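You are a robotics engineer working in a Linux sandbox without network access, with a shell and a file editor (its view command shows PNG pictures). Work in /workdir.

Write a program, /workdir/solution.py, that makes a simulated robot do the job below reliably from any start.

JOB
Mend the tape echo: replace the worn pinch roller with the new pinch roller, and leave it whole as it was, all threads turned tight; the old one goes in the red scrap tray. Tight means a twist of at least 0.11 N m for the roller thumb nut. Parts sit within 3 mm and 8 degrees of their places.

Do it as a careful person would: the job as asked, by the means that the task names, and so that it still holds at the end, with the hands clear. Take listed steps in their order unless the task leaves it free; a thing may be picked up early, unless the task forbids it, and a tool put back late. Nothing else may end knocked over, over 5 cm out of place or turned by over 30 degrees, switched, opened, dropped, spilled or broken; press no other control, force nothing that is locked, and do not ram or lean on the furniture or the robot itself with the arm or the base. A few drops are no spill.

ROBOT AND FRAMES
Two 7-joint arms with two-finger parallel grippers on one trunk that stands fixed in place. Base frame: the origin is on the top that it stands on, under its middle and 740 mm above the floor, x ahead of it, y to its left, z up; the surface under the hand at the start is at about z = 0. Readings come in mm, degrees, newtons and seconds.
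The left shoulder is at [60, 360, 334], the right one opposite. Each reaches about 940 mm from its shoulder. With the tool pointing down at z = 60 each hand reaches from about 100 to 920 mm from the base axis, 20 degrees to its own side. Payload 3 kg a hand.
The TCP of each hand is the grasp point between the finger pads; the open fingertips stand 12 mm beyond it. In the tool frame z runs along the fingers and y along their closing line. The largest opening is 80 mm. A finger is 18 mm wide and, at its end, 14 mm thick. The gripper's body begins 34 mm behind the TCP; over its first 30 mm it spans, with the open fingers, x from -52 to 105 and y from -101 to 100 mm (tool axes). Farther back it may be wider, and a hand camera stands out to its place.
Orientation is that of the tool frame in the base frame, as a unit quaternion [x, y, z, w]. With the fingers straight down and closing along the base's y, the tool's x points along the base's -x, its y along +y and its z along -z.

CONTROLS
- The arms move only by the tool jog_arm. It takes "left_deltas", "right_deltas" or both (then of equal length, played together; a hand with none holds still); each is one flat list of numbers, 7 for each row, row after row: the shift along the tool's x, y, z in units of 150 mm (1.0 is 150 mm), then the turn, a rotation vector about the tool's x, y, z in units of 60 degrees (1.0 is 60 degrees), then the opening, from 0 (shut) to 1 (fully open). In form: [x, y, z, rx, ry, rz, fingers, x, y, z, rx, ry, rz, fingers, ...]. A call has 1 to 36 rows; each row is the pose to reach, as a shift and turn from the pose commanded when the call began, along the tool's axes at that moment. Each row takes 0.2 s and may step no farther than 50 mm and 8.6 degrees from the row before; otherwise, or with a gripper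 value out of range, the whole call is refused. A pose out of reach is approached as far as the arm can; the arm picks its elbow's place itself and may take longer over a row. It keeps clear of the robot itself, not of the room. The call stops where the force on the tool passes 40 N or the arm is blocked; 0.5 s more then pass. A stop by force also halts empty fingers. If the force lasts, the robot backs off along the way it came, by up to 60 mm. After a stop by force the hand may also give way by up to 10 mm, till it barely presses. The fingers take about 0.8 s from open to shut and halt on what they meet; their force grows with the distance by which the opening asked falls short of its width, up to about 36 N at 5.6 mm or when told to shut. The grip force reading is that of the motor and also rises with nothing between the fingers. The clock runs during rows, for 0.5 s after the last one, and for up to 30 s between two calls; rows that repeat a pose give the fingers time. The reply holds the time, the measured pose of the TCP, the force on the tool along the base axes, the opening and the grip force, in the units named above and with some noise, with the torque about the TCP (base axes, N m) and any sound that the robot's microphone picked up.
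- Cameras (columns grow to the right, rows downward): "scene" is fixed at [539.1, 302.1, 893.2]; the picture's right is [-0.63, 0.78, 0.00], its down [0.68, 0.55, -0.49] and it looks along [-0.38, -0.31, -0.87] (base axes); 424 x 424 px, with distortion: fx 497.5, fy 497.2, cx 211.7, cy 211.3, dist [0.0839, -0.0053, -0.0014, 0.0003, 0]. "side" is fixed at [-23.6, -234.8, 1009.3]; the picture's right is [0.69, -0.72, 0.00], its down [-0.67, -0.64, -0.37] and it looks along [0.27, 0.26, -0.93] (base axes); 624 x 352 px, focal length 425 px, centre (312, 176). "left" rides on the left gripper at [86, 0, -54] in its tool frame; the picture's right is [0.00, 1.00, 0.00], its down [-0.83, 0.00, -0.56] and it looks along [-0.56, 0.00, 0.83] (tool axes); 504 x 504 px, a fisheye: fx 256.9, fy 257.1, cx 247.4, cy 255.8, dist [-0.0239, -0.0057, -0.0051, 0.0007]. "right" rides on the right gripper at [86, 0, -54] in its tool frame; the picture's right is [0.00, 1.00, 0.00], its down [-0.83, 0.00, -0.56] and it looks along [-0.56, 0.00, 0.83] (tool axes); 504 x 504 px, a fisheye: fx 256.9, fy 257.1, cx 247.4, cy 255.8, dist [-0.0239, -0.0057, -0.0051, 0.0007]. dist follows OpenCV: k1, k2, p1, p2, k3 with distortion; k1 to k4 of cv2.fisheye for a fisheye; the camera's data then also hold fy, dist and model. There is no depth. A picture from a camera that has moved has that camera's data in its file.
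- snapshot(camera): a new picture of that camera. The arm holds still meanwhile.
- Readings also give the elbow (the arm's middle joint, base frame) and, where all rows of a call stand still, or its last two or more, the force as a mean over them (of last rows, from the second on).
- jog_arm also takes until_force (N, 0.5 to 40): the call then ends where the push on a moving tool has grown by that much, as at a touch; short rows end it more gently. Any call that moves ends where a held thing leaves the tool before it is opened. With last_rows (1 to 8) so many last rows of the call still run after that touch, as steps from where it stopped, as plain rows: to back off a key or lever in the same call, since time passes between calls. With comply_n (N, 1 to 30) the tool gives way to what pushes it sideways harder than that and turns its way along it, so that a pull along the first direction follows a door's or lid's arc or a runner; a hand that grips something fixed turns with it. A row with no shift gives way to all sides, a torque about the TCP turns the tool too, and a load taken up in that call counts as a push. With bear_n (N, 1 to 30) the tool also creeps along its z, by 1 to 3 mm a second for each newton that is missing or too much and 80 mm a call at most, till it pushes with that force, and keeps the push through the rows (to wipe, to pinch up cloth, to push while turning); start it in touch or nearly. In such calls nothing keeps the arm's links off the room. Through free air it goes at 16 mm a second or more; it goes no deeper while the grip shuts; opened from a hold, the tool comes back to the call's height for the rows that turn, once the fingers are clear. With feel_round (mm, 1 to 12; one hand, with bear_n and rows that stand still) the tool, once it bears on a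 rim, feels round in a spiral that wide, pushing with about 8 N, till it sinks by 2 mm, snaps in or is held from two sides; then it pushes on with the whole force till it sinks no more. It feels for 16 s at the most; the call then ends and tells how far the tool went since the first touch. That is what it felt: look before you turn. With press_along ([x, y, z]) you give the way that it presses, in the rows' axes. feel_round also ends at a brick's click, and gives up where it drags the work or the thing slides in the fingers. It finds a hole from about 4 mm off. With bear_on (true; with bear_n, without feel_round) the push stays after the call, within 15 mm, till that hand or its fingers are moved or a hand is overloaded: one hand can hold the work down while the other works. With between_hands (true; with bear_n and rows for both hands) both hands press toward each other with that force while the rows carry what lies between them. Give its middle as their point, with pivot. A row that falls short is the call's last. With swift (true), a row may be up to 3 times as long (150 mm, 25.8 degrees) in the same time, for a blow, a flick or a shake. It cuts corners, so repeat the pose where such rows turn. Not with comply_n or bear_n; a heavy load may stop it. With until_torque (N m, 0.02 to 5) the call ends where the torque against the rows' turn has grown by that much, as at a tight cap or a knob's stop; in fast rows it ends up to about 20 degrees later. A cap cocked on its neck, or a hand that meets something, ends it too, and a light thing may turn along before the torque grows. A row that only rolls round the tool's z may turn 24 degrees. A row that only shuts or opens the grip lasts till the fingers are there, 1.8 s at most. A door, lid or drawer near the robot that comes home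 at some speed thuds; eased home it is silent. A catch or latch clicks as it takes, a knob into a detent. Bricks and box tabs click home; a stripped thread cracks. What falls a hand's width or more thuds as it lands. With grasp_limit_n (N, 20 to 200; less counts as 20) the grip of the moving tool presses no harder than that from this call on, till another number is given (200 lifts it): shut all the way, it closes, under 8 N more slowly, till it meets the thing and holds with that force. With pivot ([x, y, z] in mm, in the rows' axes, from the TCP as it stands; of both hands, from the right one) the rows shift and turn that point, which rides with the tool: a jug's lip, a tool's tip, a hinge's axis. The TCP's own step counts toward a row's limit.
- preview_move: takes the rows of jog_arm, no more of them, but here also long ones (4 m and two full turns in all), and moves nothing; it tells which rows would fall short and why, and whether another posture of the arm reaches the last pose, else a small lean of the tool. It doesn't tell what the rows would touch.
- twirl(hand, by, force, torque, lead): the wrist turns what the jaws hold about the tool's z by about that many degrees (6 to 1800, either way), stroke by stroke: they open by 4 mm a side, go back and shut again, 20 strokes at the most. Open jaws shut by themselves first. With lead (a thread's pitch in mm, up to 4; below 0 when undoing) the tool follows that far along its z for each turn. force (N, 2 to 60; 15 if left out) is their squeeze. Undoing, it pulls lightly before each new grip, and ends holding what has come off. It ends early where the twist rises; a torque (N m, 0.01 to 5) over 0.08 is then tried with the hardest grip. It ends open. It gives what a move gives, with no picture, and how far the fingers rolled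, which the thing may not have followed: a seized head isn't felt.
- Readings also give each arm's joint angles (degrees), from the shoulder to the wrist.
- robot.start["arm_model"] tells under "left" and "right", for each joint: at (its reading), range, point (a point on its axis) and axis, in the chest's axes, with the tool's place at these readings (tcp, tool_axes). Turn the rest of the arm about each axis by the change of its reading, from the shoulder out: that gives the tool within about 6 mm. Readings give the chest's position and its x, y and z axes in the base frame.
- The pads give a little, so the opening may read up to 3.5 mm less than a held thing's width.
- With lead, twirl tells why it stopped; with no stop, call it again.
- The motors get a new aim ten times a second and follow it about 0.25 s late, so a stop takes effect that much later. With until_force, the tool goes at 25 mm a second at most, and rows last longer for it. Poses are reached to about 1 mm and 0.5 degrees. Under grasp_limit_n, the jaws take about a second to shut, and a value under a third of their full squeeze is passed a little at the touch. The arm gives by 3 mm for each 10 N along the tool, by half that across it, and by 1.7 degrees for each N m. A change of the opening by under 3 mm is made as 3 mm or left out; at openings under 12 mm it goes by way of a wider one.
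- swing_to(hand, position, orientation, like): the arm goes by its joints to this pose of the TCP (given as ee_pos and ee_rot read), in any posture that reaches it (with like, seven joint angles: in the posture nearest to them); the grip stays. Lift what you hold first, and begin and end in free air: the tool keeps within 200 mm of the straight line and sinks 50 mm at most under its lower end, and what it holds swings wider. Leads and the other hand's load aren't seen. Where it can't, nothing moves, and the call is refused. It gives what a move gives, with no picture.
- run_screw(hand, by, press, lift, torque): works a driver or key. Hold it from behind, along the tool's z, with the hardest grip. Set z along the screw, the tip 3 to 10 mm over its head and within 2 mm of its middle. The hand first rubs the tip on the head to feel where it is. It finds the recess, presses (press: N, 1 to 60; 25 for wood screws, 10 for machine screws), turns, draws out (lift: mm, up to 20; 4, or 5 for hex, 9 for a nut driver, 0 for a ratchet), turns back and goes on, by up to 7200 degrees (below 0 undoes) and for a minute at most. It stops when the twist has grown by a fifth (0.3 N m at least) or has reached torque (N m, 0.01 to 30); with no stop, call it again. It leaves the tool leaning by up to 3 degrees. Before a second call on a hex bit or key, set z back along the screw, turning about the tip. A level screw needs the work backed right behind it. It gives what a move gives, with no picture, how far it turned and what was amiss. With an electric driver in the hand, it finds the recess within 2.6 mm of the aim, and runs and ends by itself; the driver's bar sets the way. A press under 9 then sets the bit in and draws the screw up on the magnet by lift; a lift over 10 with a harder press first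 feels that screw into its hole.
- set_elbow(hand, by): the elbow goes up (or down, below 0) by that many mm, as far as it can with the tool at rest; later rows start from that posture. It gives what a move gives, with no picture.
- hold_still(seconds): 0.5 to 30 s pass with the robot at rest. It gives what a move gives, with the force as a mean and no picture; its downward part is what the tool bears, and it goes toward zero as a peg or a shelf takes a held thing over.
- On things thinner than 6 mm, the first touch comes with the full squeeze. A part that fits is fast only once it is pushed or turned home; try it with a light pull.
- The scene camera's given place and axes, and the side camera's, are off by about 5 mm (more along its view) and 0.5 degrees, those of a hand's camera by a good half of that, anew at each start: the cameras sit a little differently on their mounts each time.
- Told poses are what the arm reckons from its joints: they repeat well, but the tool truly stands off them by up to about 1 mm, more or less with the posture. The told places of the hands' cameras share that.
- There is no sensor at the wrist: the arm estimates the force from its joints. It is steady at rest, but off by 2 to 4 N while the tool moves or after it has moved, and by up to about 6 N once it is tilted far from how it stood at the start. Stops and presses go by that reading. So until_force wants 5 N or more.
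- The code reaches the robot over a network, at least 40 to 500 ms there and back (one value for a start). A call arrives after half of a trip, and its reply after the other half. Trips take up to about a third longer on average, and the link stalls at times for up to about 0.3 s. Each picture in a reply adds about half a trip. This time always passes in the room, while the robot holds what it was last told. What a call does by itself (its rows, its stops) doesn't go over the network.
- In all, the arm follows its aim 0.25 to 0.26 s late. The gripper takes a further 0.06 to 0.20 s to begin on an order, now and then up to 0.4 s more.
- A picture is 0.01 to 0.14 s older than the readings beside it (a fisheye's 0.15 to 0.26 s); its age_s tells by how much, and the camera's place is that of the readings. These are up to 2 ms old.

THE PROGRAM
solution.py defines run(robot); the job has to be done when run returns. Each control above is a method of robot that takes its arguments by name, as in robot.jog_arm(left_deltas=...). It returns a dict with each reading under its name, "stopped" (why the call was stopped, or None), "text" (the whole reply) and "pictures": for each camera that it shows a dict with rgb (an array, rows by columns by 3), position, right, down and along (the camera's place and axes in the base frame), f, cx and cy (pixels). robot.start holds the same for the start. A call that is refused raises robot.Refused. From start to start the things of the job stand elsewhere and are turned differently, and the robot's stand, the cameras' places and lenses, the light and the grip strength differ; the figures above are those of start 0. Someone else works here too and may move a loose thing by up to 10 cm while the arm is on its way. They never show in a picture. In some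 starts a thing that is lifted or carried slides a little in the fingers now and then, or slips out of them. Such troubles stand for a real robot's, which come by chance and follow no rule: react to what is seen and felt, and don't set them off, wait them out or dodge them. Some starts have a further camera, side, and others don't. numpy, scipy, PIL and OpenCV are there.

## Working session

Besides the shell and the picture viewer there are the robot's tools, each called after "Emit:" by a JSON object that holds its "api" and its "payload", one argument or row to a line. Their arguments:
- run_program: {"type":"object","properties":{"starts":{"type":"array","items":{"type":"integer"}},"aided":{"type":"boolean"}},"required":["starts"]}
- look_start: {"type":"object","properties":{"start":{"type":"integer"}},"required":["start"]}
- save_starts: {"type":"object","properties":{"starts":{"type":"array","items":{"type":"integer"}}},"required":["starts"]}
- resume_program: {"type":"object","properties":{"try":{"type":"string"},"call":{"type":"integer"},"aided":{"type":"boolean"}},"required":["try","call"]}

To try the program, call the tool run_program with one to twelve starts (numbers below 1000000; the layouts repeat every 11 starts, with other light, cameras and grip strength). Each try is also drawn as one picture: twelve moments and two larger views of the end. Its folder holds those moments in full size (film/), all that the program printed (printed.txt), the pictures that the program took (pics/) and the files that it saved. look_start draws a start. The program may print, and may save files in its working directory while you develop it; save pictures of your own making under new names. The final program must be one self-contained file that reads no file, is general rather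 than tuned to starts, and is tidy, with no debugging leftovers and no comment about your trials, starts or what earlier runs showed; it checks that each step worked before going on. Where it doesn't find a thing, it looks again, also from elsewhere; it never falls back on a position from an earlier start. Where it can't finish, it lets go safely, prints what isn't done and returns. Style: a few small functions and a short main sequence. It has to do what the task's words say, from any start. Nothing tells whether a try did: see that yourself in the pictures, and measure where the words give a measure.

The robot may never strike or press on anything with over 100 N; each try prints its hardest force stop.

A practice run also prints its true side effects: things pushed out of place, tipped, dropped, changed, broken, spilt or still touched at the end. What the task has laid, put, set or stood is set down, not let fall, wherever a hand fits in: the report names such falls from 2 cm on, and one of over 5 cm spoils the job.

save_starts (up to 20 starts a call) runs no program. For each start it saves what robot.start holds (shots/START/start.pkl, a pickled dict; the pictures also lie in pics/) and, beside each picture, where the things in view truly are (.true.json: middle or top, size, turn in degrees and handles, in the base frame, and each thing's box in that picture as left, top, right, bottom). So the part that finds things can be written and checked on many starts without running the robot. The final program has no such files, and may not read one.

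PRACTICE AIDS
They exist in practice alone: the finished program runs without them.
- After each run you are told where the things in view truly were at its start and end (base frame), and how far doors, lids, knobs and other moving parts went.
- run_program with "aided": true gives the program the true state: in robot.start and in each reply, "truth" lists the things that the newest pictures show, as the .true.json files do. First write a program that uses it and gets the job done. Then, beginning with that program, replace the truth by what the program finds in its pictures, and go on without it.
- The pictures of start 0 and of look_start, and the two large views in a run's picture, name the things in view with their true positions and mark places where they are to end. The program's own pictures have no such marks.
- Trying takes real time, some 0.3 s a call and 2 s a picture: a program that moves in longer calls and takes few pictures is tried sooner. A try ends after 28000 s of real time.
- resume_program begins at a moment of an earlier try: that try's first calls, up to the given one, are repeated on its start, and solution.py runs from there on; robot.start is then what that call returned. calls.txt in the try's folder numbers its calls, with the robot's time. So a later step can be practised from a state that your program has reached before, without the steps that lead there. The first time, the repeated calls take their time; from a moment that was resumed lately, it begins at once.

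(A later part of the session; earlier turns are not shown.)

```bash
cd /workdir; cat src/e_bench.py src/f_find.py
```

```text
# ---------------------------------------------------------------- what is known of the table

class Bench:
    def __init__(self, robot):
        self.robot, self.arms = robot, [Arm(robot, "left"), Arm(robot, "right")]
        self.places, self.misses = {}, []
        self.fixtures = [(TRUNK, np.zeros(6))] + [(ARM_BASE, np.r_[arm.shoulder[:2], 0, 0, 0, 0]) for arm in self.arms]

    def gaps(self, points, but):
        """For each box near the points: the height of its top, and how far beside it each point lies."""
        low, high = points.reshape(-1, 3).min(axis=0), points.reshape(-1, 3).max(axis=0)
        for thing, place in [*self.places.items(), *self.fixtures]:
            if thing is not but and apart(place, np.clip(place[:3], low, high)) < thing.size + 30:
                local = (points - place[:3]) @ attitude(place).as_matrix()
                for x0, x1, y0, y1, top in thing.boxes:
                    yield place[2] + top, apart(local, np.clip(local[..., :2], (x0, y0), (x1, y1)))

    def clearance(self, points, but=None, floor=0):
        """How far each point is from all that stands higher than the floor."""
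        room = np.full(points.shape[:-1], 999.0)
        for top, gap in self.gaps(points, but):
            if top > floor + 1:
                room = np.minimum(room, np.hypot(gap, np.maximum(0, points[..., 2] - top)))
        return room

    def heights(self, points, but, margin=0, limit=99):
        """How high the things stand within a margin round each point."""
        heights = np.zeros(points.shape[:-1])
        for top, gap in self.gaps(points, but):
            if top < limit:
                heights[(gap <= margin) & (heights < top)] = top
        return heights

    def seat(self, part):
        return beside(self.places[MACHINE], 6 if part is HOOD else 0, 0, part.seat)

    def on_cover(self, part):
        return beside(self.places[MACHINE], 83, ON_COVER[part], COVER)

    def on_spindle(self, place):
        return apart(place, self.places[MACHINE]) < 14 and place[2] > DECK - 5

    def make_way_for(self, arm):
        for other in self.arms:
            if other is not arm:
                other.rest()


def hand_points(poses, opening, held=None):
    """For each pose, points on the fingers, the body, its two attachments, the wrist and the load."""
    pad = opening / 2
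    load = [] if held is None else [held.width / 2] if held.round else [20, 40, 60]
    points = np.vstack([
        lattice([-9, 0, 9], [-pad - 14, -pad - 2, pad + 2, pad + 14], [11, 0]),
        lattice([-10, 10], [-pad - 21, pad + 21], [-15]), lattice([-11, 11], [-pad - 28, pad + 28], [-25]),
        lattice([-22, 22], np.linspace(-101, 101, 13), [-34, -50, -70, -110]),
        lattice([-52], [-16, 0, 16], [-42, -54, -66, -80]), lattice([-37], [-16, 16], [-42]),
        lattice([50, 70, 88, 105], [-14, 14], [-49, -64, -78]),
        *[circle(radius, 16) + z * UP for radius, z in [(48, -110), (62, -170), (62, -240)]],
        *[circle(radius, 16) + held.grip * UP for radius in load]])
    return points @ tool_axes(poses).as_matrix().transpose(0, 2, 1) + poses[:, None, :3]


def way_between(bench, arm, start, goal, held=None):
    """Poses from over the start to over the goal: high when empty, low with a load."""
    poses = arm.across(start, goal)
    points = hand_points(poses, arm.opening, held)
    needed = poses[:, 2] + (bench.heights(points, held, PLAY, limit=300) + PLAY - points[..., 2]).max(axis=1)
    poses[:, 2] = np.maximum(maximum_filter1d(needed, 3), held.grip + 24 if held else np.maximum(poses[:, 2], TRAVEL))
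    poses[0, 2] = max(poses[0, 2], start[2])
    return list(poses)


def travel(bench, arm, goal, held=None):
    """Go over everything in the way, to stand over the goal."""
    bench.make_way_for(arm)
    way = way_between(bench, arm, arm.pose, goal, held)
    return arm.follow(way[:1], step=15) and arm.follow(way[1:])


# ---------------------------------------------------------------- finding things

def views_over_table(bench):
    left, right = bench.arms
    for arm, x, y in (left, 390, 300), (left, 390, 0), (right, 390, -300), (right, 260, -60), (right, 460, -520), (left, 280, 130):
        bench.make_way_for(arm)
        if arm.follow([raised(arm.pose, max(arm.pose[2], 400)), np.array([x, y, 400, 0, -20])], step=40):
            yield arm.look()


def views_round(bench, place):
    """Views of a place from as many sides as the arms can reach, and then of the whole table."""
    for arm in sorted(bench.arms, key=lambda arm: arm.resting):
        frame = np.array([*place[:3], arm.bearing(place), 0, 0])
        bench.make_way_for(arm)
        for x, y in (60, 70), (60, -70), (-60, 0), (150, 0):
            pose = np.array([*beside(frame, x, y, 200)[:4], -20])
            if arm.can_follow(way_between(bench, arm, arm.pose, pose)) and travel(bench, arm, pose):
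                yield arm.look()
    yield from views_over_table(bench)


def recognise(thing, views, further, best_guess):
    """Take further views until the best guess is convincing; with more views, a weaker one will do."""
    while True:
        if len(views) > 1:
            score, place = best_guess()
            if score > max(0.68 - 0.04 * len(views), 0.42):
                return place
        views.append(next(further, None))
        if views[-1] is None:
            raise Trouble(f"the {thing.name} is nowhere to be seen")


def strewn(bench, thing, about, reach, leans):
    """Random places round about, where the thing would rest on what is under it, leaning by the angles given."""
    chance = np.random.default_rng(0)
    places = about * [1, 1, 0, 1, 0, 0] + chance.normal(size=(len(leans), 6)) * [reach, reach, 0, 10 if thing is MACHINE else 90, 1, 1]
    downhill = np.cross(places[:, [4, 5, 5]], UP) / np.hypot(places[:, 4:5], places[:, 5:])
    places[:, 4:] = leans[:, None] * np.cross(UP, downhill)[:, :2]
    radius, cos, sin = thing.size / 1.35, np.cos(np.radians(leans)), np.sin(np.radians(leans))
    lowest = places[:, :3] + downhill * (radius * cos * (leans > 0))[:, None]
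    places[:, 2] = bench.heights(lowest, thing) * bool(thing.width) + radius * sin + thing.height / 2 * (cos - 1)
    return places


def doubts(bench, part, places):
    """A part is hardly far away, in the leaflet's pictures, where another one is, or where the fingers missed it."""
    middles, leaflet = middle(part, places), bench.places[LEAFLET]
    x, y, _ = attitude(leaflet).inv().apply(middles - leaflet[:3]).T
    others = [(1, middle(other, at)) for other, at in bench.places.items() if other.round and other is not part]
    return (sum(cost * (np.linalg.norm(middles - point, axis=1) < 9) for cost, point in others + bench.misses)
            + ((x > 0) & (abs(y) < 215)) + np.maximum(0, apart(places, bench.places[part]) - 100) / 1500)


def best_guess(bench, views, thing):
    """The likeliest place round the last known one; a part may also lean or lie on its side."""
    about, reach, doubt = bench.places[thing], 30 * len(views), partial(doubts, bench, thing)
    flat = strewn(bench, thing, about, 1.5 * reach, np.zeros(30000))
    if not thing.width:
        return match(views, thing, flat, [4, 4, 0, 2, 0, 0])
    seated = bench.seat(thing) + lattice([-3, 0, 3], [-3, 0, 3], [0, 6] if thing is NUT else [0], [0], [0], [0])
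    score, place = match(views, thing, np.vstack([flat, seated]), [2, 2, 0, 4, 0, 0], doubt)
    tipped = strewn(bench, thing, about, reach, np.minimum(np.linspace(10, 130, 40000), 90))
    other_score, other = match(views, thing, tipped, [2, 2, 2, 4, 5, 5], doubt)
    return (other_score, other) if other_score > score + 0.06 and leaning(other) > 10 else (score, place)


def search(bench, lost):
    """Look from several sides for a thing that has gone astray, maybe along with the machine under it."""
    views, further = [], views_round(bench, bench.places[lost])
    for thing in [MACHINE, lost] if bench.heights(bench.places[lost][None, :3], lost)[0] >= DECK else [lost]:
        place, yaw = recognise(thing, views, further, lambda: best_guess(bench, views, thing)), bench.places[thing][3]
        bench.places[thing] = np.r_[place[:3], yaw + wrapped(place[3] - yaw, 180), place[4:]]


def find(bench, arm, thing):
    """See where exactly a thing is, from where the hand stands; search if it isn't there."""
    place, span = bench.places[thing], range(-12, 13, 2)
    turn, lean = 0 if thing.round else 1.5, 3 if leaning(place) else 0
    seeds = place + lattice(span, span, [0], turn * np.arange(-4, 5, 2) if turn else [0], [0], [0])
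    score, place = match([arm.look()], thing, seeds, [1.5, 1.5, 0, turn, lean, lean])
    if score > 0.42:
        bench.places[thing] = place
    else:
        search(bench, thing)
    return bench.places[thing]


def clutter(bench, views):
    """Places on a grid where no known thing stands, yet no view shows the table's colour, the commonest one."""
    grid = lattice(np.arange(-10, 740, 10), np.arange(-800, 790, 10), [0]).reshape(75, -1, 3)
    covered = bench.clearance(grid) > 30
    for view in views:
        tints = view.colours_at(grid)[..., :2]
        some = tints[5:55:2, 25:-25:2].reshape(-1, 2)
        table = some[(apart(some[:, None], some) < 0.12).sum(axis=1).argmax()]
        covered &= apart(tints, table) > 0.25
    return [np.r_[point, 0, 0, 0] for point in grid[1::3, 1::3][blur(np.float32(covered), 1)[1::3, 1::3] > 0.3]]


def survey(bench):
    """Find all that matters from high above. The hood shows where the machine is."""
    for arm in bench.arms:
        arm.rest()
        arm.calibrate()
    further = views_over_table(bench)
    views = [next(further) for _ in range(3)]

    def locate(thing, seeds):
        bench.places[thing] = recognise(thing, views, further, lambda: match(views, thing, seeds, [4, 4, 0, 3, 0, 0]))

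    for thing, z, step, yaws in ((HOOD, DECK, 12, range(-90, 90, 15)), (TRAY, 0, 12, range(0, 90, 15)),
                                 (NEW, 0, 5, [0]), (LEAFLET, 0, 12, range(-90, 91, 6))):
        locate(thing, lattice(range(40, 700, step), range(-700, 700, step), [z], yaws, [0], [0]))
    locate(MACHINE, np.array([beside(bench.places[HOOD] + [0, 0, 0, turn, 0, 0], -6, 0, 0) for turn in (0, 180)]))
    bench.places.update({part: bench.seat(part) for part in (HOOD, NUT, WASHER, WORN)})
    bench.fixtures += [(CLUTTER, place) for place in clutter(bench, views)]
```

```bash
cd /workdir; cat src/g_plan.py src/h_job.py
```

```text
# ---------------------------------------------------------------- choosing a hand and its way

Leg = namedtuple("Leg", "cost arm take give goal")
YAWS = np.arange(-300, 301, 4.0)


def grip_point(part, place, pitch):
    """Where the TCP goes to hold a part; with slanting fingers it stays a little higher."""
    offset = attitude(place).apply(UP) * (part.grip - part.height / 2)
    if part.round:
        offset = abs(offset) * UP
    cos, sin = np.cos(np.radians(pitch)), abs(np.sin(np.radians(pitch)))
    return middle(part, place) + offset + (12 * (cos - 1) + 10 * sin) * UP


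def holding_poses(bench, arm, part, place, yaws, pitch):
    """The poses that hold the part at a place, and how awkward each is."""
    poses = lattice(*grip_point(part, place, pitch)[:, None], yaws, [pitch])
    room = bench.clearance(hand_points(poses, part.width + PLAY), part, place[2]).min(axis=1)
    return poses, arm.strain(poses) + excess((20 - room) / 17) + 4 * (room < 0.5) + abs(pitch) / 70


def legs(bench, arm, part, place, goal):
    """Ways for a hand to bring the part to the goal. One that leans is swung as upright as may be."""
    axis, tipped = attitude(place).apply(UP), leaning(place) > 8
    plumb = bench.on_spindle(place) or bench.on_spindle(goal)
    pitches = range(-45, 46, 15) if tipped else [0] if plumb else range(-45, 16, 15)
    keep_turn = part is HOOD and not tipped
    turn = wrapped(goal[3] - place[3]) if keep_turn else 0
    turning = abs(YAWS[:, None] - YAWS) / (0.01 if keep_turn else 500)
    ends = [(holding_poses(bench, arm, part, place, YAWS, pitch), holding_poses(bench, arm, part, goal, YAWS + turn, pitch))
            for pitch in pitches]
    for i, j in np.ndindex(len(ends), len(ends)) if tipped else zip(range(len(ends)), range(len(ends))):
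        (takes, taking), (gives, giving) = ends[i][0], ends[j][1]
        in_hand = tool_axes(takes).inv().apply(axis)
        lean = np.degrees(np.arccos(np.clip(tool_axes(gives[0]).apply(in_hand)[:, 2], -1, 1)))
        taking = taking + (in_hand[:, 1] / 0.15) ** 2 + abs(YAWS - arm.pose[3]) / 3000
        costs = (taking + np.interp(lean, [0, 30, 60, 90, 110, 180], [0, 0.3, 2, 2, 3, 9]))[:, None] + giving + turning
        for some in np.array_split(np.arange(len(YAWS)), 20):
            t, g = some[costs[some].min(axis=1).argmin()], some[costs[:, some].min(axis=0).argmin()]
            for t, g in {(t, costs[t].argmin()), (costs[:, g].argmin(), g)}:
                yield Leg(costs[t, g], arm, takes[t], gives[g], goal)


def settled(part, place, leg):
    """How the part will come to rest after a leg: on its foot or on its side."""
    axis = (tool_axes(leg.give) * tool_axes(leg.take).inv() * attitude(place)).apply(UP)
    if axis[2] > 0.55:
        return leg.goal
    lean = 90 * np.cross(UP, axis)[:2] / np.hypot(*axis[:2])
    return np.array([*leg.goal[:2], leg.goal[2] + (part.width - part.height) / 2, 0, *lean])


def hood_stands(bench):
    """Bare spots of the table near the hood but away from the other work, with a cost each."""
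    hood, spots = bench.places[HOOD], lattice(range(100, 640, 15), range(-700, 700, 15), [0])
    crowding = sum(excess((150 - apart(spots, bench.places[other])) / 30) for other in (NEW, TRAY))
    crowding += sum(excess((260 - apart(spots, arm.shoulder)) / 70) for arm in bench.arms)
    costs = apart(spots, hood) / 300 + crowding + excess((200 - spots[:, 0]) / 100) + 99 * (bench.clearance(spots, HOOD) < 80)
    for _ in range(8):
        best = costs.argmin()
        yield costs[best], np.r_[spots[best], hood[3], 0, 0]
        costs[apart(spots, spots[best]) < 60] = 99


def goals_for(bench, part, aim):
    """Where the part may go next, with a cost each. The cover also serves to right a part, or to change hands."""
    place = bench.places[part]
    if part is HOOD:
        if aim == "aside" or place[2] > 2 or leaning(place) > 8:
            return hood_stands(bench)
        return [(0, bench.seat(HOOD))] + [(cost + 4, stand) for cost, stand in hood_stands(bench)]
    cover = bench.on_cover(part)
    if aim == "aside" or leaning(place) > 8:
        return [(0, cover)]
    goal = bench.seat(part) if aim == "seat" else raised(bench.places[TRAY], TRAY_FLOOR)
    if apart(place, cover) < 15:
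        return [(0, goal)]
    return [(0, goal), (0.5 + min(leg.cost for arm in bench.arms for leg in legs(bench, arm, part, cover, goal)), cover)]


def first_followable(bench, part, choices):
    """The first leg that its arm can really follow. An end that proves out of reach isn't tried again."""
    barred = set()
    for leg in choices:
        arm, taking, giving = leg.arm, (leg.arm, *leg.take), (leg.arm, *leg.give)
        if taking not in barred and giving not in barred:
            bench.make_way_for(arm)
            arm.opening = part.width + PLAY
            there = [*way_between(bench, arm, arm.pose, leg.take), leg.take]
            if arm.can_follow([*there, *way_between(bench, arm, leg.take, leg.give, part), leg.give]):
                return leg
            barred.add(giving if arm.can_follow(there) else taking)
    return None


def next_leg(bench, part, aim):
    """An easy leg toward the aim from where the arms stand, or else the easiest one from their rest."""
    place = bench.places[part]
    choices = sorted((leg._replace(cost=leg.cost + cost + 0.2 * arm.resting) for cost, goal in goals_for(bench, part, aim)
                      for arm in bench.arms for leg in legs(bench, arm, part, place, goal)), key=lambda leg: leg.cost)
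    for limit in min(choices[0].cost + 1, 15), 15:
        leg = first_followable(bench, part, [leg for leg in choices if leg.cost < limit])
        if leg:
            return leg._replace(goal=settled(part, place, leg))
        for arm in bench.arms:
            arm.rest()
    raise Trouble(f"no hand can move the {part.name}")


def arrived(bench, part, aim):
    place = bench.places[part]
    if part is HOOD and aim == "aside":
        goal, near = raised(place, 0), 1
    elif aim == "tray":
        goal, near = raised(bench.places[TRAY], TRAY_FLOOR), 35
    else:
        goal, near = (bench.seat(part), 6) if aim == "seat" else (bench.on_cover(part), 15)
    return apart(place, goal) < near and abs(place[2] - goal[2]) < 2 and leaning(place) < 8


# ---------------------------------------------------------------- handling the parts

def above(pose, part):
    return raised(pose, pose[2] - part.grip + part.height + 28)


def touch_down(arm):
    """If anything is in the fingers, lower it onto whatever is below."""
    loaded = arm.opening == 0 and arm.read("opening") > 5 and arm.read("finger_force") > 10
    if loaded:
        arm.lower(raised(arm.pose, 10), step=2.5, force=6)
    return loaded


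def let_go(arm, part):
    arm.grip(part.width + PLAY)
    arm.follow([above(arm.pose, part)], step=10)
    arm.lift_elbow()


def reach(bench, arm, part, pose):
    """Stand just over the pose of a grip."""
    near = apart(arm.pose, pose) < 12 and np.abs(arm.pose - pose)[3:].max() < 3
    return (near or travel(bench, arm, pose)) and arm.lower(above(pose, part))


def take(bench, part, leg):
    """Look closely and grip the part. Gives the pose of the grip, or None if it has to be planned anew."""
    arm, expected = leg.arm, bench.places[part]
    if reach(bench, arm, part, leg.take):
        place = find(bench, arm, part)
        if np.abs(place - expected)[:3].max() > 7:
            return None
        pose = np.r_[grip_point(part, place, leg.take[4]), leg.take[3:]]
        if reach(bench, arm, part, pose) and (arm.lower(pose) or arm.pose[2] < pose[2] + 5):
            arm.grip(0)
    if arm.holds(part):
        bench.misses = []
        return arm.pose
    let_go(arm, part)
    bench.misses.append((0.15, middle(part, bench.places[part])))
    search(bench, part)
    return None


def aimed(bench, arm, part, leg):
    """Look at what the part is to go into or onto, and move the pose of giving it along with that."""
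    if leg.goal[2] not in (part.seat, TRAY_FLOOR):
        return leg.give
    base = TRAY if leg.goal[2] == TRAY_FLOOR else MACHINE
    before, after = bench.places[base], find(bench, arm, base)
    x, y, _ = attitude(before).inv().apply(leg.give[:3] - before[:3])
    return np.r_[beside(after, x, y, leg.give[2])[:3], leg.give[3] + wrapped(after[3] - before[3], 90), leg.give[4]]


def set_down(arm, part, pose):
    """Lower the part till it rests on something; True if that is at about the height of the pose."""
    rests = not arm.lower(raised(pose, pose[2] - 9), step=2.5, force=6)
    return rests and arm.holds(part) and arm.pose[2] < pose[2] + 9


def slide_on(arm, part, pose):
    """Lower the part onto the spindle; if it stands on the tip, feel for the bore."""
    set_down(arm, part, pose)
    if arm.holds(part) and arm.pose[2] > SPINDLE_TOP + part.grip - 1.2:
        arm.press(8, feel_round=4)
    return arm.holds(part) and arm.pose[2] < pose[2] + 8 and apart(arm.pose, pose) < 7


def snap_on(arm, part, pose):
    """Press the hood home over its plate till it clicks, trying it a little turned if need be."""
    for turn in (0, 2.5, -2.5):
        arm.heard = ""
        set_down(arm, part, pose + [0, 0, 0, turn, 0])
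        if arm.holds(part):
            arm.press(30, comply_n=3)
        if "snap" in arm.heard or not arm.holds(part):
            break
        arm.follow([raised(pose, pose[2] + 14)], step=8)
    return "snap" in arm.heard and arm.holds(part)


def unscrew(arm):
    if not any("come off" in arm.call("twirl", hand=arm.side, by=-1800, lead=-LEAD, force=30) for _ in range(6)):
        raise Trouble("the thumb nut does not come off")


def screw_tight(arm):
    """Run the nut down its whole thread, and try that it takes the torque without turning on."""
    rolled = []

    def tighten(by):
        stopped = arm.call("twirl", hand=arm.side, by=by, lead=LEAD, force=20, torque=TIGHT)
        rolled.append(abs(arm.reply["fingers rolled"]))
        return "twist" in stopped

    return (any(tighten(1800) for _ in range(4)) and sum(rolled) > 4 * 360
            and any(tighten(40) and rolled[-1] < 4 for _ in range(4)))


def put(bench, part, leg):
    """Carry the held part to the leg's goal and fit it there; False if that fails."""
    arm = leg.arm
    if not (travel(bench, arm, leg.give, part) and arm.holds(part)):
        return False
    pose = aimed(bench, arm, part, leg)
    fit = set_down if not bench.on_spindle(leg.goal) else snap_on if part is HOOD else slide_on
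    if not (travel(bench, arm, pose, part) and fit(arm, part, pose)):
        return False
    if part is NUT and fit is slide_on:
        if arm.pose[2] < pose[2] + 2:
            bench.places[NUT][4] = 180
            return False
        return screw_tight(arm)
    return True


def bring(bench, part, aim):
    """Move a part until it has been put at its aim and is seen there, wherever it gets to meanwhile."""
    for _ in range(24):
        leg = next_leg(bench, part, aim)
        arm, taken = leg.arm, take(bench, part, leg)
        if taken is None:
            continue
        if part is NUT and bench.on_spindle(bench.places[NUT]):
            unscrew(arm)
        done = put(bench, part, leg)
        back = not done and arm.holds(part) and travel(bench, arm, taken, part) and set_down(arm, part, taken)
        if not (done or back):
            touch_down(arm)
        if not back:
            bench.places[part] = np.r_[arm.pose[:2], leg.goal[2:]]
        let_go(arm, part)
        find(bench, arm, part) if done or back else search(bench, part)
        if done and arrived(bench, part, aim):
            return
    raise Trouble(f"the {part.name} does not get to its place")


def clear_hands(bench):
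    """Set down whatever is still held, and go to rest."""
    for arm in bench.arms:
        if touch_down(arm):
            arm.grip(arm.read("opening") + PLAY)
        arm.rest()


def run(robot):
    bench = Bench(robot)
    steps = [("hood off", HOOD, "aside"), ("thumb nut off", NUT, "aside"), ("washer off", WASHER, "aside"),
             ("worn roller into the tray", WORN, "tray"), ("new roller on", NEW, "seat"),
             ("washer on", WASHER, "seat"), ("thumb nut on and tight", NUT, "seat"), ("hood on", HOOD, "seat")]
    try:
        survey(bench)
        while steps:
            bring(bench, *steps[0][1:])
            steps.pop(0)
    except (Trouble, robot.Refused) as why:
        print(f"Stopped: {why}. Not done: {', '.join(step[0] for step in steps)}.")
    clear_hands(bench)
```

```bash
cd /workdir; cat src/y_dev.py tmp/drops.py tmp/lib2.py tmp/index.py
```

```text
# ================================================================ dev harness
import time as _time, pickle as _pk, sys as _sys, traceback as _tb
np.set_printoptions(precision=1, suppress=True, linewidth=250)
_NAMES = {'green roller hood': 'hood', 'roller thumb nut': 'thumb nut', 'white roller washer': 'washer', 'worn pinch roller': 'worn roller', 'new pinch roller': 'new roller', 'red scrap tray inside': 'tray', 'tape echo': 'echo', 'tape echo leaflet': 'leaflet'}
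def log(*a):
    with open('log.txt', 'a') as f: print(*a, file=f)
class _Spy:
    def __init__(s, robot):
        s._r, s.start, s.Refused, s.n, s.truth, s.seen = robot, robot.start, robot.Refused, 0, {}, {}
        s._note(robot.start)
    def _note(s, r):
        s.seen = {_NAMES.get(t['name'], t['name']): t for t in r.get('truth') or []}
        for k, t in s.seen.items():
            o = s.truth.get(k)
            if o != t: log('      T', k, t.get('centre', t.get('top')), 'yaw', t.get('yaw'), 'tilt', t.get('tilt'), t.get('foot_top_z'))
            s.truth[k] = t
    def __getattr__(s, name):
        def call(**kw):
            who = [f.name for f in _tb.extract_stack()[:-1] if f.name not in ('<lambda>', '<module>', 'call', 'run', '_run', '_run_code', '_run_module_as_main', 'follow', 'bring', '<genexpr>', '<listcomp>', 'look', 'recognise', 'locate')][-4:]
            try: r = getattr(s._r, name)(**kw)
            except s.Refused as e:
                log('REFUSED', name, e); raise
            s.n += 1
            args = {k: (len(v) // 7 if k.endswith('deltas') else v) for k, v in kw.items()}
            if name == 'snapshot':
                p = dict(r['pictures'][kw['camera']]); p['png'] = cv2.imencode('.png', p.pop('rgb'))[1]
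                side = kw['camera']
                _pk.dump(dict(pic=p, truth=r.get('truth'), who=who, side=side, last=s.__dict__.get('last_' + side), note=s.__dict__.get('note')), open('p%03d.pkl' % s.n, 'wb'))
                log(s.n, 'snap', side, '>'.join(who), s.__dict__.get('note', ''))
            elif name == 'preview_move':
                log(s.n, 'preview', args, r['text'][:200].replace('\n', ' | ') if 'short' in r['text'] else 'ok')
            else:
                side = kw.get('hand') or ('left' if 'left_deltas' in kw else 'right')
                R = Rotation.from_quat(r[side + '_ee_rot']).as_matrix()
                s.__dict__['last_' + side] = {k[len(side) + 1:]: v for k, v in r.items() if k.startswith(side)}
                extra = {k: v for k, v in r.items() if 'rolled' in k or 'first touch' in k or 'heard' in k or 'sound' in k}
                log(s.n, 't%.0f' % r['time'], '>'.join(who), name[:5], side[0], {k: v for k, v in args.items() if k != 'hand'}, np.array(r[side + '_ee_pos']), 'y%.1f p%.1f' % (np.degrees(np.arctan2(-R[0, 1], R[1, 1])), -np.degrees(np.arcsin(R[2, 0]))),
                    'op', r[side + '_opening'], 'g', r[side + '_finger_force'], 'F', r[side + '_wrist_force'], 'q', np.round(r[side + '_joint angles']).astype(int), extra or '', (r['stopped'] or '')[:140])
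            if 'truth' in r: s._note(r)
            return r
        return call
def _err(rb, thing, p):
    t = rb.truth.get({'tape echo': 'echo'}.get(thing.name, thing.name))
    if t is None: return ''
    if thing is TRAY: return 'err %s' % (np.r_[p[:2] - t['top'][:2], wrapped(p[3] - t['yaw'], 90)],)
    q = np.r_[t['centre'], t['yaw'] + 90, 0, 0].astype(float)
    if thing is MACHINE: q = beside(q, -22, -65, 0)
    elif thing is LEAFLET: q = beside(q, -96, 0, 0)
    else: q[2] -= thing.height / 2
    e = (p - q)[:4]; e[3] = 0 if thing.round else wrapped(e[3])
    return 'err %s tilt %s%s' % (e, t['tilt'], '  <<<<' if np.abs(e[:3]).max() > 4 else '')
_match = match
def match(views, thing, seeds, *more):
    t = _time.process_time(); s, p = _match(views, thing, seeds, *more)
    log('      M', thing.name, len(views), 'views', len(seeds), 'score %.2f' % s, p, _err(_RB[0], thing, p) if _RB else '', '%.1fs' % (_time.process_time() - t))
    return s, p
_next_leg = next_leg
def next_leg(bench, part, aim):
    t = _time.process_time(); leg = _next_leg(bench, part, aim)
    log('   LEG', part.name, aim, leg.arm.side, 'cost %.2f' % leg.cost, leg.take, leg.give, leg.goal, '%.1fs' % (_time.process_time() - t))
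    return leg
_find, _search = find, search
def find(bench, arm, thing):
    bench.robot.note = ('find', thing.name, bench.places[thing].copy(), bench.places[MACHINE].copy())
    return _find(bench, arm, thing)
def search(bench, thing):
    bench.robot.note = ('search', thing.name, bench.places[thing].copy(), bench.places[MACHINE].copy(), {t.name: p.copy() for t, p in bench.places.items()})
    log('   SEARCH', thing.name, bench.places[thing])
    return _search(bench, thing)
_RB = []
_run = run
def run(robot):
    _RB.append(_Spy(robot))
    try: _run(_RB[0])
    except Exception:
        log(_tb.format_exc()); raise

# ---- drop practice: the fingers open by chance during a carry
import os as _os
_chance = np.random.default_rng()
_put, _count = put, {}
def put(bench, part, leg):
    arm = leg.arm
    _count[part] = _count.get(part, 0)
    if _chance.random() < 0.62 and leaning(bench.places[part]) < 8 and _count[part] < 5:
        _count[part] += 1
        way = way_between(bench, arm, arm.pose, leg.give, part)
        poses = filled([arm.pose, way[0]], 15, 7.5) + filled(way, 25, 7.5)
        k = int(min(_chance.integers(1, 13), len(poses) - 1))
        rows = arm.rows(poses[:k + 2])
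        flat = list(rows.values())[0]
        for i in range(max(k - 2, 0), len(flat) // 7): flat[7 * i + 6] = (part.width + 12) / 80
        log('   DROP', part.name, 'row', k, 'of', len(poses))
        arm.call('jog_arm', **rows)
        arm.grip(0)
        if not arm.holds(part): return False
    return _put(bench, part, leg)
_views_round = views_round
def views_round(bench, place):
    g = _views_round(bench, place)
    first = [next(g) for _ in range(4)]
    bench.first_views = first
    yield from first
    yield from g
_search2 = search
def search(bench, thing):
    try: _search2(bench, thing)
    except Trouble as e: log('   NOTFOUND', e)
    t = bench.robot.truth.get(thing.name)
    if t and thing.width:
        p = bench.places[thing]; tilt = min(t['tilt'], 180 - t['tilt']) if thing.round else t['tilt']
        e = middle(thing, p) - t['centre']; l = leaning(p); l = min(l, abs(180 - l)) if thing.round else l
        wrong = np.abs(e).max() > 7 or abs(l - tilt) > 20
        log('   RESULT', thing.name, 'WRONG' if wrong else 'right', e, 'lean %.0f' % leaning(p), 'true', t['centre'], t['tilt'])
        if wrong:
            a = np.radians(np.arange(0, 360, 10))
            seeds = np.array([[*t['centre'][:2], t['centre'][2] - thing.height / 2, y, tilt * np.cos(b), tilt * np.sin(b)] for b in a for y in ([0] if thing.round else range(0, 180, 15))])
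            s, q = match(bench.first_views, thing, seeds, [1, 1, 0, 3, 3 * (tilt > 5), 3 * (tilt > 5)])
            if tilt <= 5: q[4:] = 0
            if thing is HOOD: q[3] = p[3] + wrapped(q[3] - p[3], 180)
            bench.places[thing] = q
import sys,os,pickle,time; sys.path[:0]=['/workdir','/workdir/tmp']
import viz
for _f in ('a_head','b_things','c_sight'): exec(open(f'/workdir/src/{_f}.py').read())
np.set_printoptions(precision=2,suppress=True,linewidth=220)
I=pickle.load(open('/workdir/tmp/index.pkl','rb'))
TH={t.name:t for t in (HOOD,NUT,WASHER,WORN,NEW,TRAY,LEAFLET)}; TH['echo']=MACHINE
def handframe(r): return Rotation.from_quat(r['last']['ee_rot'])
def getcal():
    f='/workdir/tmp/cal_c.pkl'
    cal=pickle.load(open(f,'rb')) if os.path.exists(f) else {}
    for r in I:
        k=r['run'],r['side']
        if k not in cal and r['last'] and r['last']['opening']>79:
            R=handframe(r); H=(R*Rotation.from_euler('y',180,degrees=True)).as_matrix()
            p=viz.rec(r['f'])['pic']; tcp=np.array(r['last']['ee_pos'])
            q={**p,'position':(np.array(p['position'])-tcp)@H,**{k:np.array(p[k])@H for k in('right','down','along')}}
            s,b=match([View(q,np.zeros(3))],PADS,lattice(*[np.arange(-9,10,1.5)]*3,[0],[0],[0]),[1.5,1.5,1.5,0,0,0])
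            cal[k]=(R.inv().apply(-H@b[:3]),s)
    pickle.dump(cal,open(f,'wb')); return cal
CAL=getcal()
def view(r):
    p=viz.rec(r['f'])['pic']; k=r['run'],r['side']
    if k not in CAL: k=[q for q in CAL if q[0][3:]==k[0][3:] and q[1]==k[1]][0]
    v=View(p,handframe(r).apply(CAL[k][0])); v.rgb=p['rgb']; return v
def draw(v,th,place,zoom=2,im=None,col=(255,0,0)):
    if im is None: im=cv2.resize(viz.gain(v.rgb,.55),None,fx=zoom,fy=zoom,interpolation=cv2.INTER_CUBIC)
    h,sk=th.height,th.sketch; R=attitude(place).as_matrix(); mid=place[:3]+[0,0,h/2]; loc=sk[:,:2]-[0,0,h/2]; eye=(v.eye-mid)@R
    seen=((eye-loc[:,0])*sk[:,3]).sum(1)>0; seen|=((eye-loc[:,0])*sk[:,4]).sum(1)>0
    px=(v.pixels(loc[seen]@R.T+mid)+.5)*zoom-.5
    for a,c in px: cv2.line(im,tuple((a*8).astype(int)),tuple((((a+c)/2)*8).astype(int)),col,1,cv2.LINE_AA,3)
    return im
def tplace(T,name):
    t=T[name]
    if name=='tray': return np.array([*t['top'][:2],0,t['yaw'],0,0.])
    p=np.array([*t['centre'][:2],t['centre'][2]-TH[name].height/2 if t['tilt']>3 else t['foot_top_z'][0],t['yaw']+90,0,0.])
    if name=='echo': return beside(p,-22,-65,0)
    if name=='leaflet': return beside(p,-96,0,0)
    return p
def surveys():
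    out={}
    for r in I:
        if r['who'] and 'survey' in r['who'][-1] and r['note'] is None and r['run'][:3]!='011': out.setdefault(r['run'],[]).append(r)
    return out
import sys; sys.path.insert(0,'/workdir')
import viz,glob,pickle,numpy as np,os
N={'green roller hood': 'hood', 'roller thumb nut': 'thumb nut', 'white roller washer': 'washer', 'worn pinch roller': 'worn roller', 'new pinch roller': 'new roller', 'red scrap tray inside': 'tray', 'tape echo': 'echo', 'tape echo leaflet': 'leaflet'}
old=pickle.load(open('/workdir/tmp/index.pkl','rb')) if os.path.exists('/workdir/tmp/index.pkl') else []
have={r['f'] for r in old}
for f in sorted(glob.glob('/workdir/runs/01[0-9]_*/p[0-9]*.pkl')+glob.glob('/workdir/runs/0[2-9][0-9]_*/p[0-9]*.pkl')):
    if f in have: continue
    d=pickle.load(open(f,'rb'))
    old.append(dict(f=f,run=f.split('/')[-2],who=d['who'],side=d['side'],note=d['note'],last=d['last'],T={N.get(t['name'],t['name']):t for t in d.get('truth') or []},pos=np.array(d['pic']['position'])))
pickle.dump(old,open('/workdir/tmp/index.pkl','wb')); print(len(old))
```

```bash
cd /workdir; ls runs | sed 's/_start.*//' | uniq -c; cat tmp/ev.py; cat tmp/lg.sh; for r in runs/01[2-5]_*; do n=$(grep -c SEARCH $r/log.txt 2>/dev/null); [ "$n" != "0" ] && echo $r $(grep SEARCH $r/log.txt | awk '{print $2,$3}' | sed 's/\[.*//' | tr '\n' ',' | cut -c1-150); done
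```

```text
      1 002
      1 003
      1 004
      1 005
     11 006
      3 007
      1 008
      1 009
     12 010
      6 011
     12 012
     12 013
      1 014
     12 015
     12 016
import re,sys,glob
for f in sorted(glob.glob(f'/workdir/runs/{sys.argv[1]}/log.txt')):
    out=[];n=0
    for l in open(f):
        m=re.match(r'(\d+) ',l)
        if m: n=int(m[1])
        if l.startswith('   DROP'): out.append('\n  %d DROP %s:'%(n,l.split()[1]))
        elif l.startswith('   RESULT'):
            m=re.search(r'(WRONG|right) \[([^\]]*)\] lean (\d+) true \[([^\]]*)\] (\d+)',l)
            s='%s(l%s t%s z%.0f)'%('W' if m[1]=='WRONG' else 'ok',m[3],m[5],float(m[4].split(',')[2]))
            out.append(s)
        elif l.startswith('   LEG'):
            m=re.search(r'LEG (\w+).* (left|right) cost (\S+) \[([^\]]*)\] \[([^\]]*)\]',l); out.append('%s%s%.0f/%s>%s'%(m[1][:2],m[2][0].upper(),float(m[3]),m[4].split()[4].rstrip('.'),m[5].split()[4].rstrip('.')))
        elif 'take>grip' in l and ' op ' in l and 'let_go' not in l: out.append('g%.0f'%float(re.search(r' op (\S+)',l)[1]))
        elif 'NOTFOUND' in l: out.append('NOTFOUND')
    print(f.split('/')[-2]); 
    for line in ' '.join(out).split('\n'): print(line[:int(sys.argv[2]) if len(sys.argv)>2 else 260])
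#!/bin/bash
# lg.sh run from to [width]
awk -v a=$2 -v b=$3 '/^[0-9]+ /{n=$1} n>=a && n<=b' /workdir/runs/$1/log.txt | sed -e 's/ q \[[^]]*\]//' -e "s/{'\(left\|right\)_deltas': /{/" -e 's/stopped in row \([0-9]*\) ([a-z]* hand): the force on the tool/STOP \1/' -e 's/; the commanded.*//' -e 's/jog_a //' -e "s/'until_force'/uf/" -e 's/  */ /g' | cut -c1-${4:-200}
runs/013_start46 hood ,
runs/013_start47 tape echo,tape echo,tape echo,new roller,
runs/013_start49 hood ,
runs/013_start50 thumb nut,
runs/013_start52 hood ,tape echo,
runs/013_start54 new roller,
runs/013_start55 tape echo,
runs/014_start48
runs/015_start59 hood ,
runs/015_start60 thumb nut,
runs/015_start67 hood ,hood ,
runs/015_start69 hood ,grep: runs/014_start48/log.txt: No such file or directory
```

```bash
cd /workdir; python tmp/index.py; cat viz.py; ls runs/016_start77 | head -20; cat runs/016_start77/printed.txt | head
```

```text
3145
import numpy as np, cv2, pickle, json
def project(p, X):
    X=np.asarray(X,float); d=X-np.array(p['position'])
    x,y,z=d@np.array(p['right']),d@np.array(p['down']),d@np.array(p['along'])
    k=np.array(p.get('dist',[0]*5)); fy=p.get('fy',p['f'])
    if p.get('model')=='fisheye':
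        r=np.hypot(x,y); t=np.arctan2(r,z); t2=t*t
        s=t*(1+t2*(k[0]+t2*(k[1]+t2*(k[2]+t2*k[3]))))/np.maximum(r,1e-9)
        u,v=x*s,y*s
    else:
        a,b=x/z,y/z; r2=a*a+b*b; s=1+r2*(k[0]+r2*(k[1]+r2*k[4]))
        u=a*s+2*k[2]*a*b+k[3]*(r2+2*a*a); v=b*s+k[2]*(r2+2*b*b)+2*k[3]*a*b
    return np.stack([p['f']*u+p['cx'],fy*v+p['cy']],-1)
def plane(p,o,ex,ey,w,h,res):
    gx,gy=np.meshgrid(np.arange(-w/2,w/2,res),np.arange(-h/2,h/2,res))
    X=np.array(o,float)+gx[...,None]*np.array(ex,float)+gy[...,None]*np.array(ey,float)
    uv=project(p,X).astype(np.float32)
    return cv2.remap(p['rgb'],uv[...,0],uv[...,1],cv2.INTER_CUBIC)
def persp(p,target,fov,n=700,up=(0,0,1)):
    c=np.array(p['position']); a=np.array(target,float)-c; a/=np.linalg.norm(a)
    r=np.cross(a,up); r/=np.linalg.norm(r); d=np.cross(a,r)
    w=2*np.tan(np.radians(fov/2))*100
    return plane(p,c+100*a,r,d,w,w,w/n)[:n,:n]
def load(f):
    if f.endswith('.pkl'): return pickle.load(open(f,'rb'))['pic']
    p=json.load(open(f[:-4]+'.json')); p={k:(np.array(v) if isinstance(v,list) else v) for k,v in p.items()}
    p['rgb']=cv2.imread(f)[...,::-1].copy(); return p
def gain(im,g=0.7):
    f=im.astype(np.float32); f/=np.percentile(f,99.5)+1e-6
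    return (np.clip(f,0,1)**g*255).astype(np.uint8)
def save(f,im): cv2.imwrite(f,np.ascontiguousarray(im[...,::-1]))
def grid(ims,n):
    h=max(i.shape[0] for i in ims); w=max(i.shape[1] for i in ims)
    ims=[cv2.copyMakeBorder(i,0,h-i.shape[0],0,w-i.shape[1],cv2.BORDER_CONSTANT) for i in ims]
    while len(ims)%n: ims.append(np.zeros_like(ims[0]))
    return np.vstack([np.hstack(ims[i:i+n]) for i in range(0,len(ims),n)])
def ruled(p,o,ex,ey,w,h,res,step=20,g=0.6):
    im=gain(plane(p,o,ex,ey,w,h,res),g).copy()
    for k in range(-int(w/2)//step*step,int(w/2),step):
        x=int((w/2+k)/res); cv2.putText(im,str(k),(x-10,12),0,0.35,(255,255,0))
        for j in range(-int(h/2)//step*step,int(h/2),step): cv2.circle(im,(x,int((h/2+j)/res)),1,(255,0,0),-1)
    for j in range(-int(h/2)//step*step,int(h/2),step): cv2.putText(im,str(j),(2,int((h/2+j)/res)+4),0,0.35,(255,255,0))
    return im
def rec(f):
    d=pickle.load(open(f,'rb')); p=d['pic']
    if 'png' in p: p['rgb']=cv2.imdecode(p.pop('png'),1)
    d['T']={t['name']:t for t in d.get('truth') or []}
    return d
calls.txt
film
film.png
log.txt
p003.pkl
p006.pkl
p008.pkl
p010.pkl
p014.pkl
p022.pkl
p034.pkl
p039.pkl
p047.pkl
p051.pkl
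p059.pkl
p071.pkl
p076.pkl
p084.pkl
p088.pkl
p096.pkl
```

```bash
cd /workdir; for r in 013_start46 013_start49 013_start52 015_start59 015_start67 015_start69; do echo == $r; grep -n -B3 -A8 "SEARCH hood" runs/$r/log.txt | grep -E "T hood|SEARCH|M hood" | cut -c1-170 | head -8; done; python tmp/ev.py "016_*" 200 | grep -E "start|DROP hood"
```

```text
== 013_start46
286:   SEARCH hood [ 294.  -114.5   62.     5.7    0.     0. ]
== 013_start49
374-      T hood [334.0, -325.0, 38.0] yaw -91.0 tilt 0 [0.0, 77.0]
376-      M hood 1 views 845 score 0.27 [ 409.7 -325.8    0.    -0.3    0.     0. ] err [75.7 -0.8  0.   0.7] tilt 0  <<<< 0.1s
377:   SEARCH hood [ 415.  -340.6    0.    -1.5    0.     0. ]
== 013_start52
49:   SEARCH hood [230.5 -31.4   0.  -17.2   0.    0. ]
== 015_start59
347-      T hood [381.0, -214.0, 38.0] yaw -72.0 tilt 0 [0.0, 77.0]
349-      M hood 1 views 845 score 0.26 [ 365.8 -142.2    0.     5.5    0.     0. ] err [-15.2  71.8   0.  -12.5] tilt 0  <<<< 0.1s
350:   SEARCH hood [ 384.6 -129.4    0.    15.3    0.     0. ]
== 015_start67
49:   SEARCH hood [248.3 -43.7   0.   15.3   0.    0. ]
72-      M hood 1 views 845 score 0.35 [ 290.4 -302.2   21.9   86.5   44.7   11.9] err [  42.4 -258.2  -42.1   70.5] tilt 0  <<<< 0.1s
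73:   SEARCH hood [ 282.3 -308.7   21.9   90.2   33.9   16.7]
== 015_start69
315-      T hood [461.0, 142.0, 38.0] yaw -119.0 tilt 0 [0.0, 77.0]
317-      M hood 1 views 845 score 0.34 [430.6  89.3   0.  -30.9   0.    0. ] err [-30.4 -52.7   0.   -1.9] tilt 0  <<<< 0.1s
318:   SEARCH hood [429.8  80.8   0.  -29.3   0.    0. ]
016_start70
  22 DROP hood: ok(l0 t0 z102) hoR1/0>0 g21 
  51 DROP hood: ok(l0 t0 z102) hoR1/0>0 g21 
  80 DROP hood: W(l53 t90 z38) hoR1/45>-15 W(l68 t90 z38) hoR1/45>-15 g21 ok(l0 t0 z38) thR0/0>0 g24 
016_start71
  25 DROP hood: ok(l0 t0 z102) hoL2/0>0 g21 
  65 DROP hood: W(l37 t90 z110) hoL2/-15>45 hoL2/-30>45 hoL3/-30>45 W(l103 t90 z110) hoL2/-15>45 hoL2/-30>45 W(l40 t90 z110) hoL2/-15>45 hoL2/-30>45 hoL2/-30>45 g0 W(l61 t90 z110) hoL2/-15>45 hoL2/-30
016_start72
  25 DROP hood: W(l76 t153 z39) hoL9/-15>45 W(l95 t153 z39) hoL5/0>45 W(l89 t153 z39) hoL5/0>45 W(l75 t153 z39) hoL5/0>45 W(l89 t153 z39) hoL5/0>45 W(l87 t153 z39) hoL5/-15>45 W(l97 t146 z38) hoL4/15>
016_start73
  25 DROP hood: ok(l0 t8 z107) hoL1/0>0 g21 thL0/0>0 g23 
016_start74
  25 DROP hood: W(l86 t146 z38) hoL6/0>45 W(l91 t146 z38) hoL6/0>45 W(l88 t146 z38) hoL5/0>45 W(l86 t146 z38) hoL4/0>45 W(l91 t146 z38) hoR8/-30>-45 W(l90 t146 z38) hoR8/-15>-45 W(l72 t146 z38) hoL8/1
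016_start75
  391 DROP hood: ok(l0 t0 z38) hoL0/0>0 g21 
  420 DROP hood: W(l38 t90 z46) hoR2/45>-15 W(l75 t90 z46) hoR2/45>-15 W(l90 t90 z46) hoR2/45>-15 W(l90 t90 z46) hoR2/45>-15 W(l90 t90 z46) hoR2/45>-15 g21 hoR1/45>-15 g21 hoR2/45>-30 g21 hoL2/0>0 g21
  655 DROP hood: ok(l0 t0 z38) hoL2/0>0 g21
016_start76
  25 DROP hood: ok(l0 t0 z102) hoL1/0>0 g21 
  65 DROP hood: ok(l0 t0 z102) hoL1/0>0 g21 
  105 DROP hood: ok(l0 t0 z102) hoL1/0>0 g21 
  141 DROP hood: ok(l0 t4 z103) hoL1/0>0 g21 
  177 DROP hood: W(l82 t146 z38) hoR6/-15>-45 W(l91 t146 z38) hoR4/0>-45 W(l27 t146 z38) hoR4/15>-45 W(l89 t146 z38) hoR4/15>-45 W(l76 t146 z38) hoR4/15>-45 W(l89 t146 z38) hoR4/15>-45 W(l71 t146 z38)
016_start77
  25 DROP hood: ok(l0 t0 z100) hoL1/0>0 g21 
  62 DROP hood: ok(l0 t0 z102) hoL1/0>0 g21 
  99 DROP hood: ok(l0 t11 z107) hoL1/0>0 ok(l0 t11 z105) hoL1/0>0 ok(l12 t11 z105) hoL1/0>0 g21 hoL1/0>0 g22 thL0/0>0 g25 waL0/0>0 g26 woL1/0>0 g36 woR1/0>0 g37 
016_start78
  25 DROP hood: ok(l0 t0 z102) hoL1/0>0 g21 thL0/0>0 g24 waL0/0>0 g27 woR1/0>0 g37 
016_start79
  25 DROP hood: W(l41 t0 z100) hoL1/0>0 g21 
  54 DROP hood: W(l92 t0 z102) hoL1/0>0 g21 thR0/0>0 g25 waR0/0>0 g27 
016_start80
  25 DROP hood: ok(l0 t0 z102) hoL1/0>0 g21 
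  54 DROP hood: W(l0 t8 z112) hoL1/0>0 g21 
  83 DROP hood: W(l88 t26 z113) hoL1/0>0 g21 hoL1/0>0 g21 hoL1/0>0 g21 hoL1/0>0 g21 hoL1/0>0 g21 hoL1/0>0 g21 ok(l0 t0 z38) thL0/0>0 g24 
016_start81
  22 DROP hood: ok(l0 t0 z102) hoL1/0>0 g21 
  58 DROP hood: W(l89 t153 z39) hoL5/-45>45 W(l95 t153 z39) hoR4/-15>45 W(l98 t153 z39) hoR4/30>-30 W(l98 t153 z39) hoR3/-15>45 W(l43 t153 z39) hoR6/30>-45 W(l97 t153 z39) hoR4/30>-30 W(l72 t153 z39) 
```

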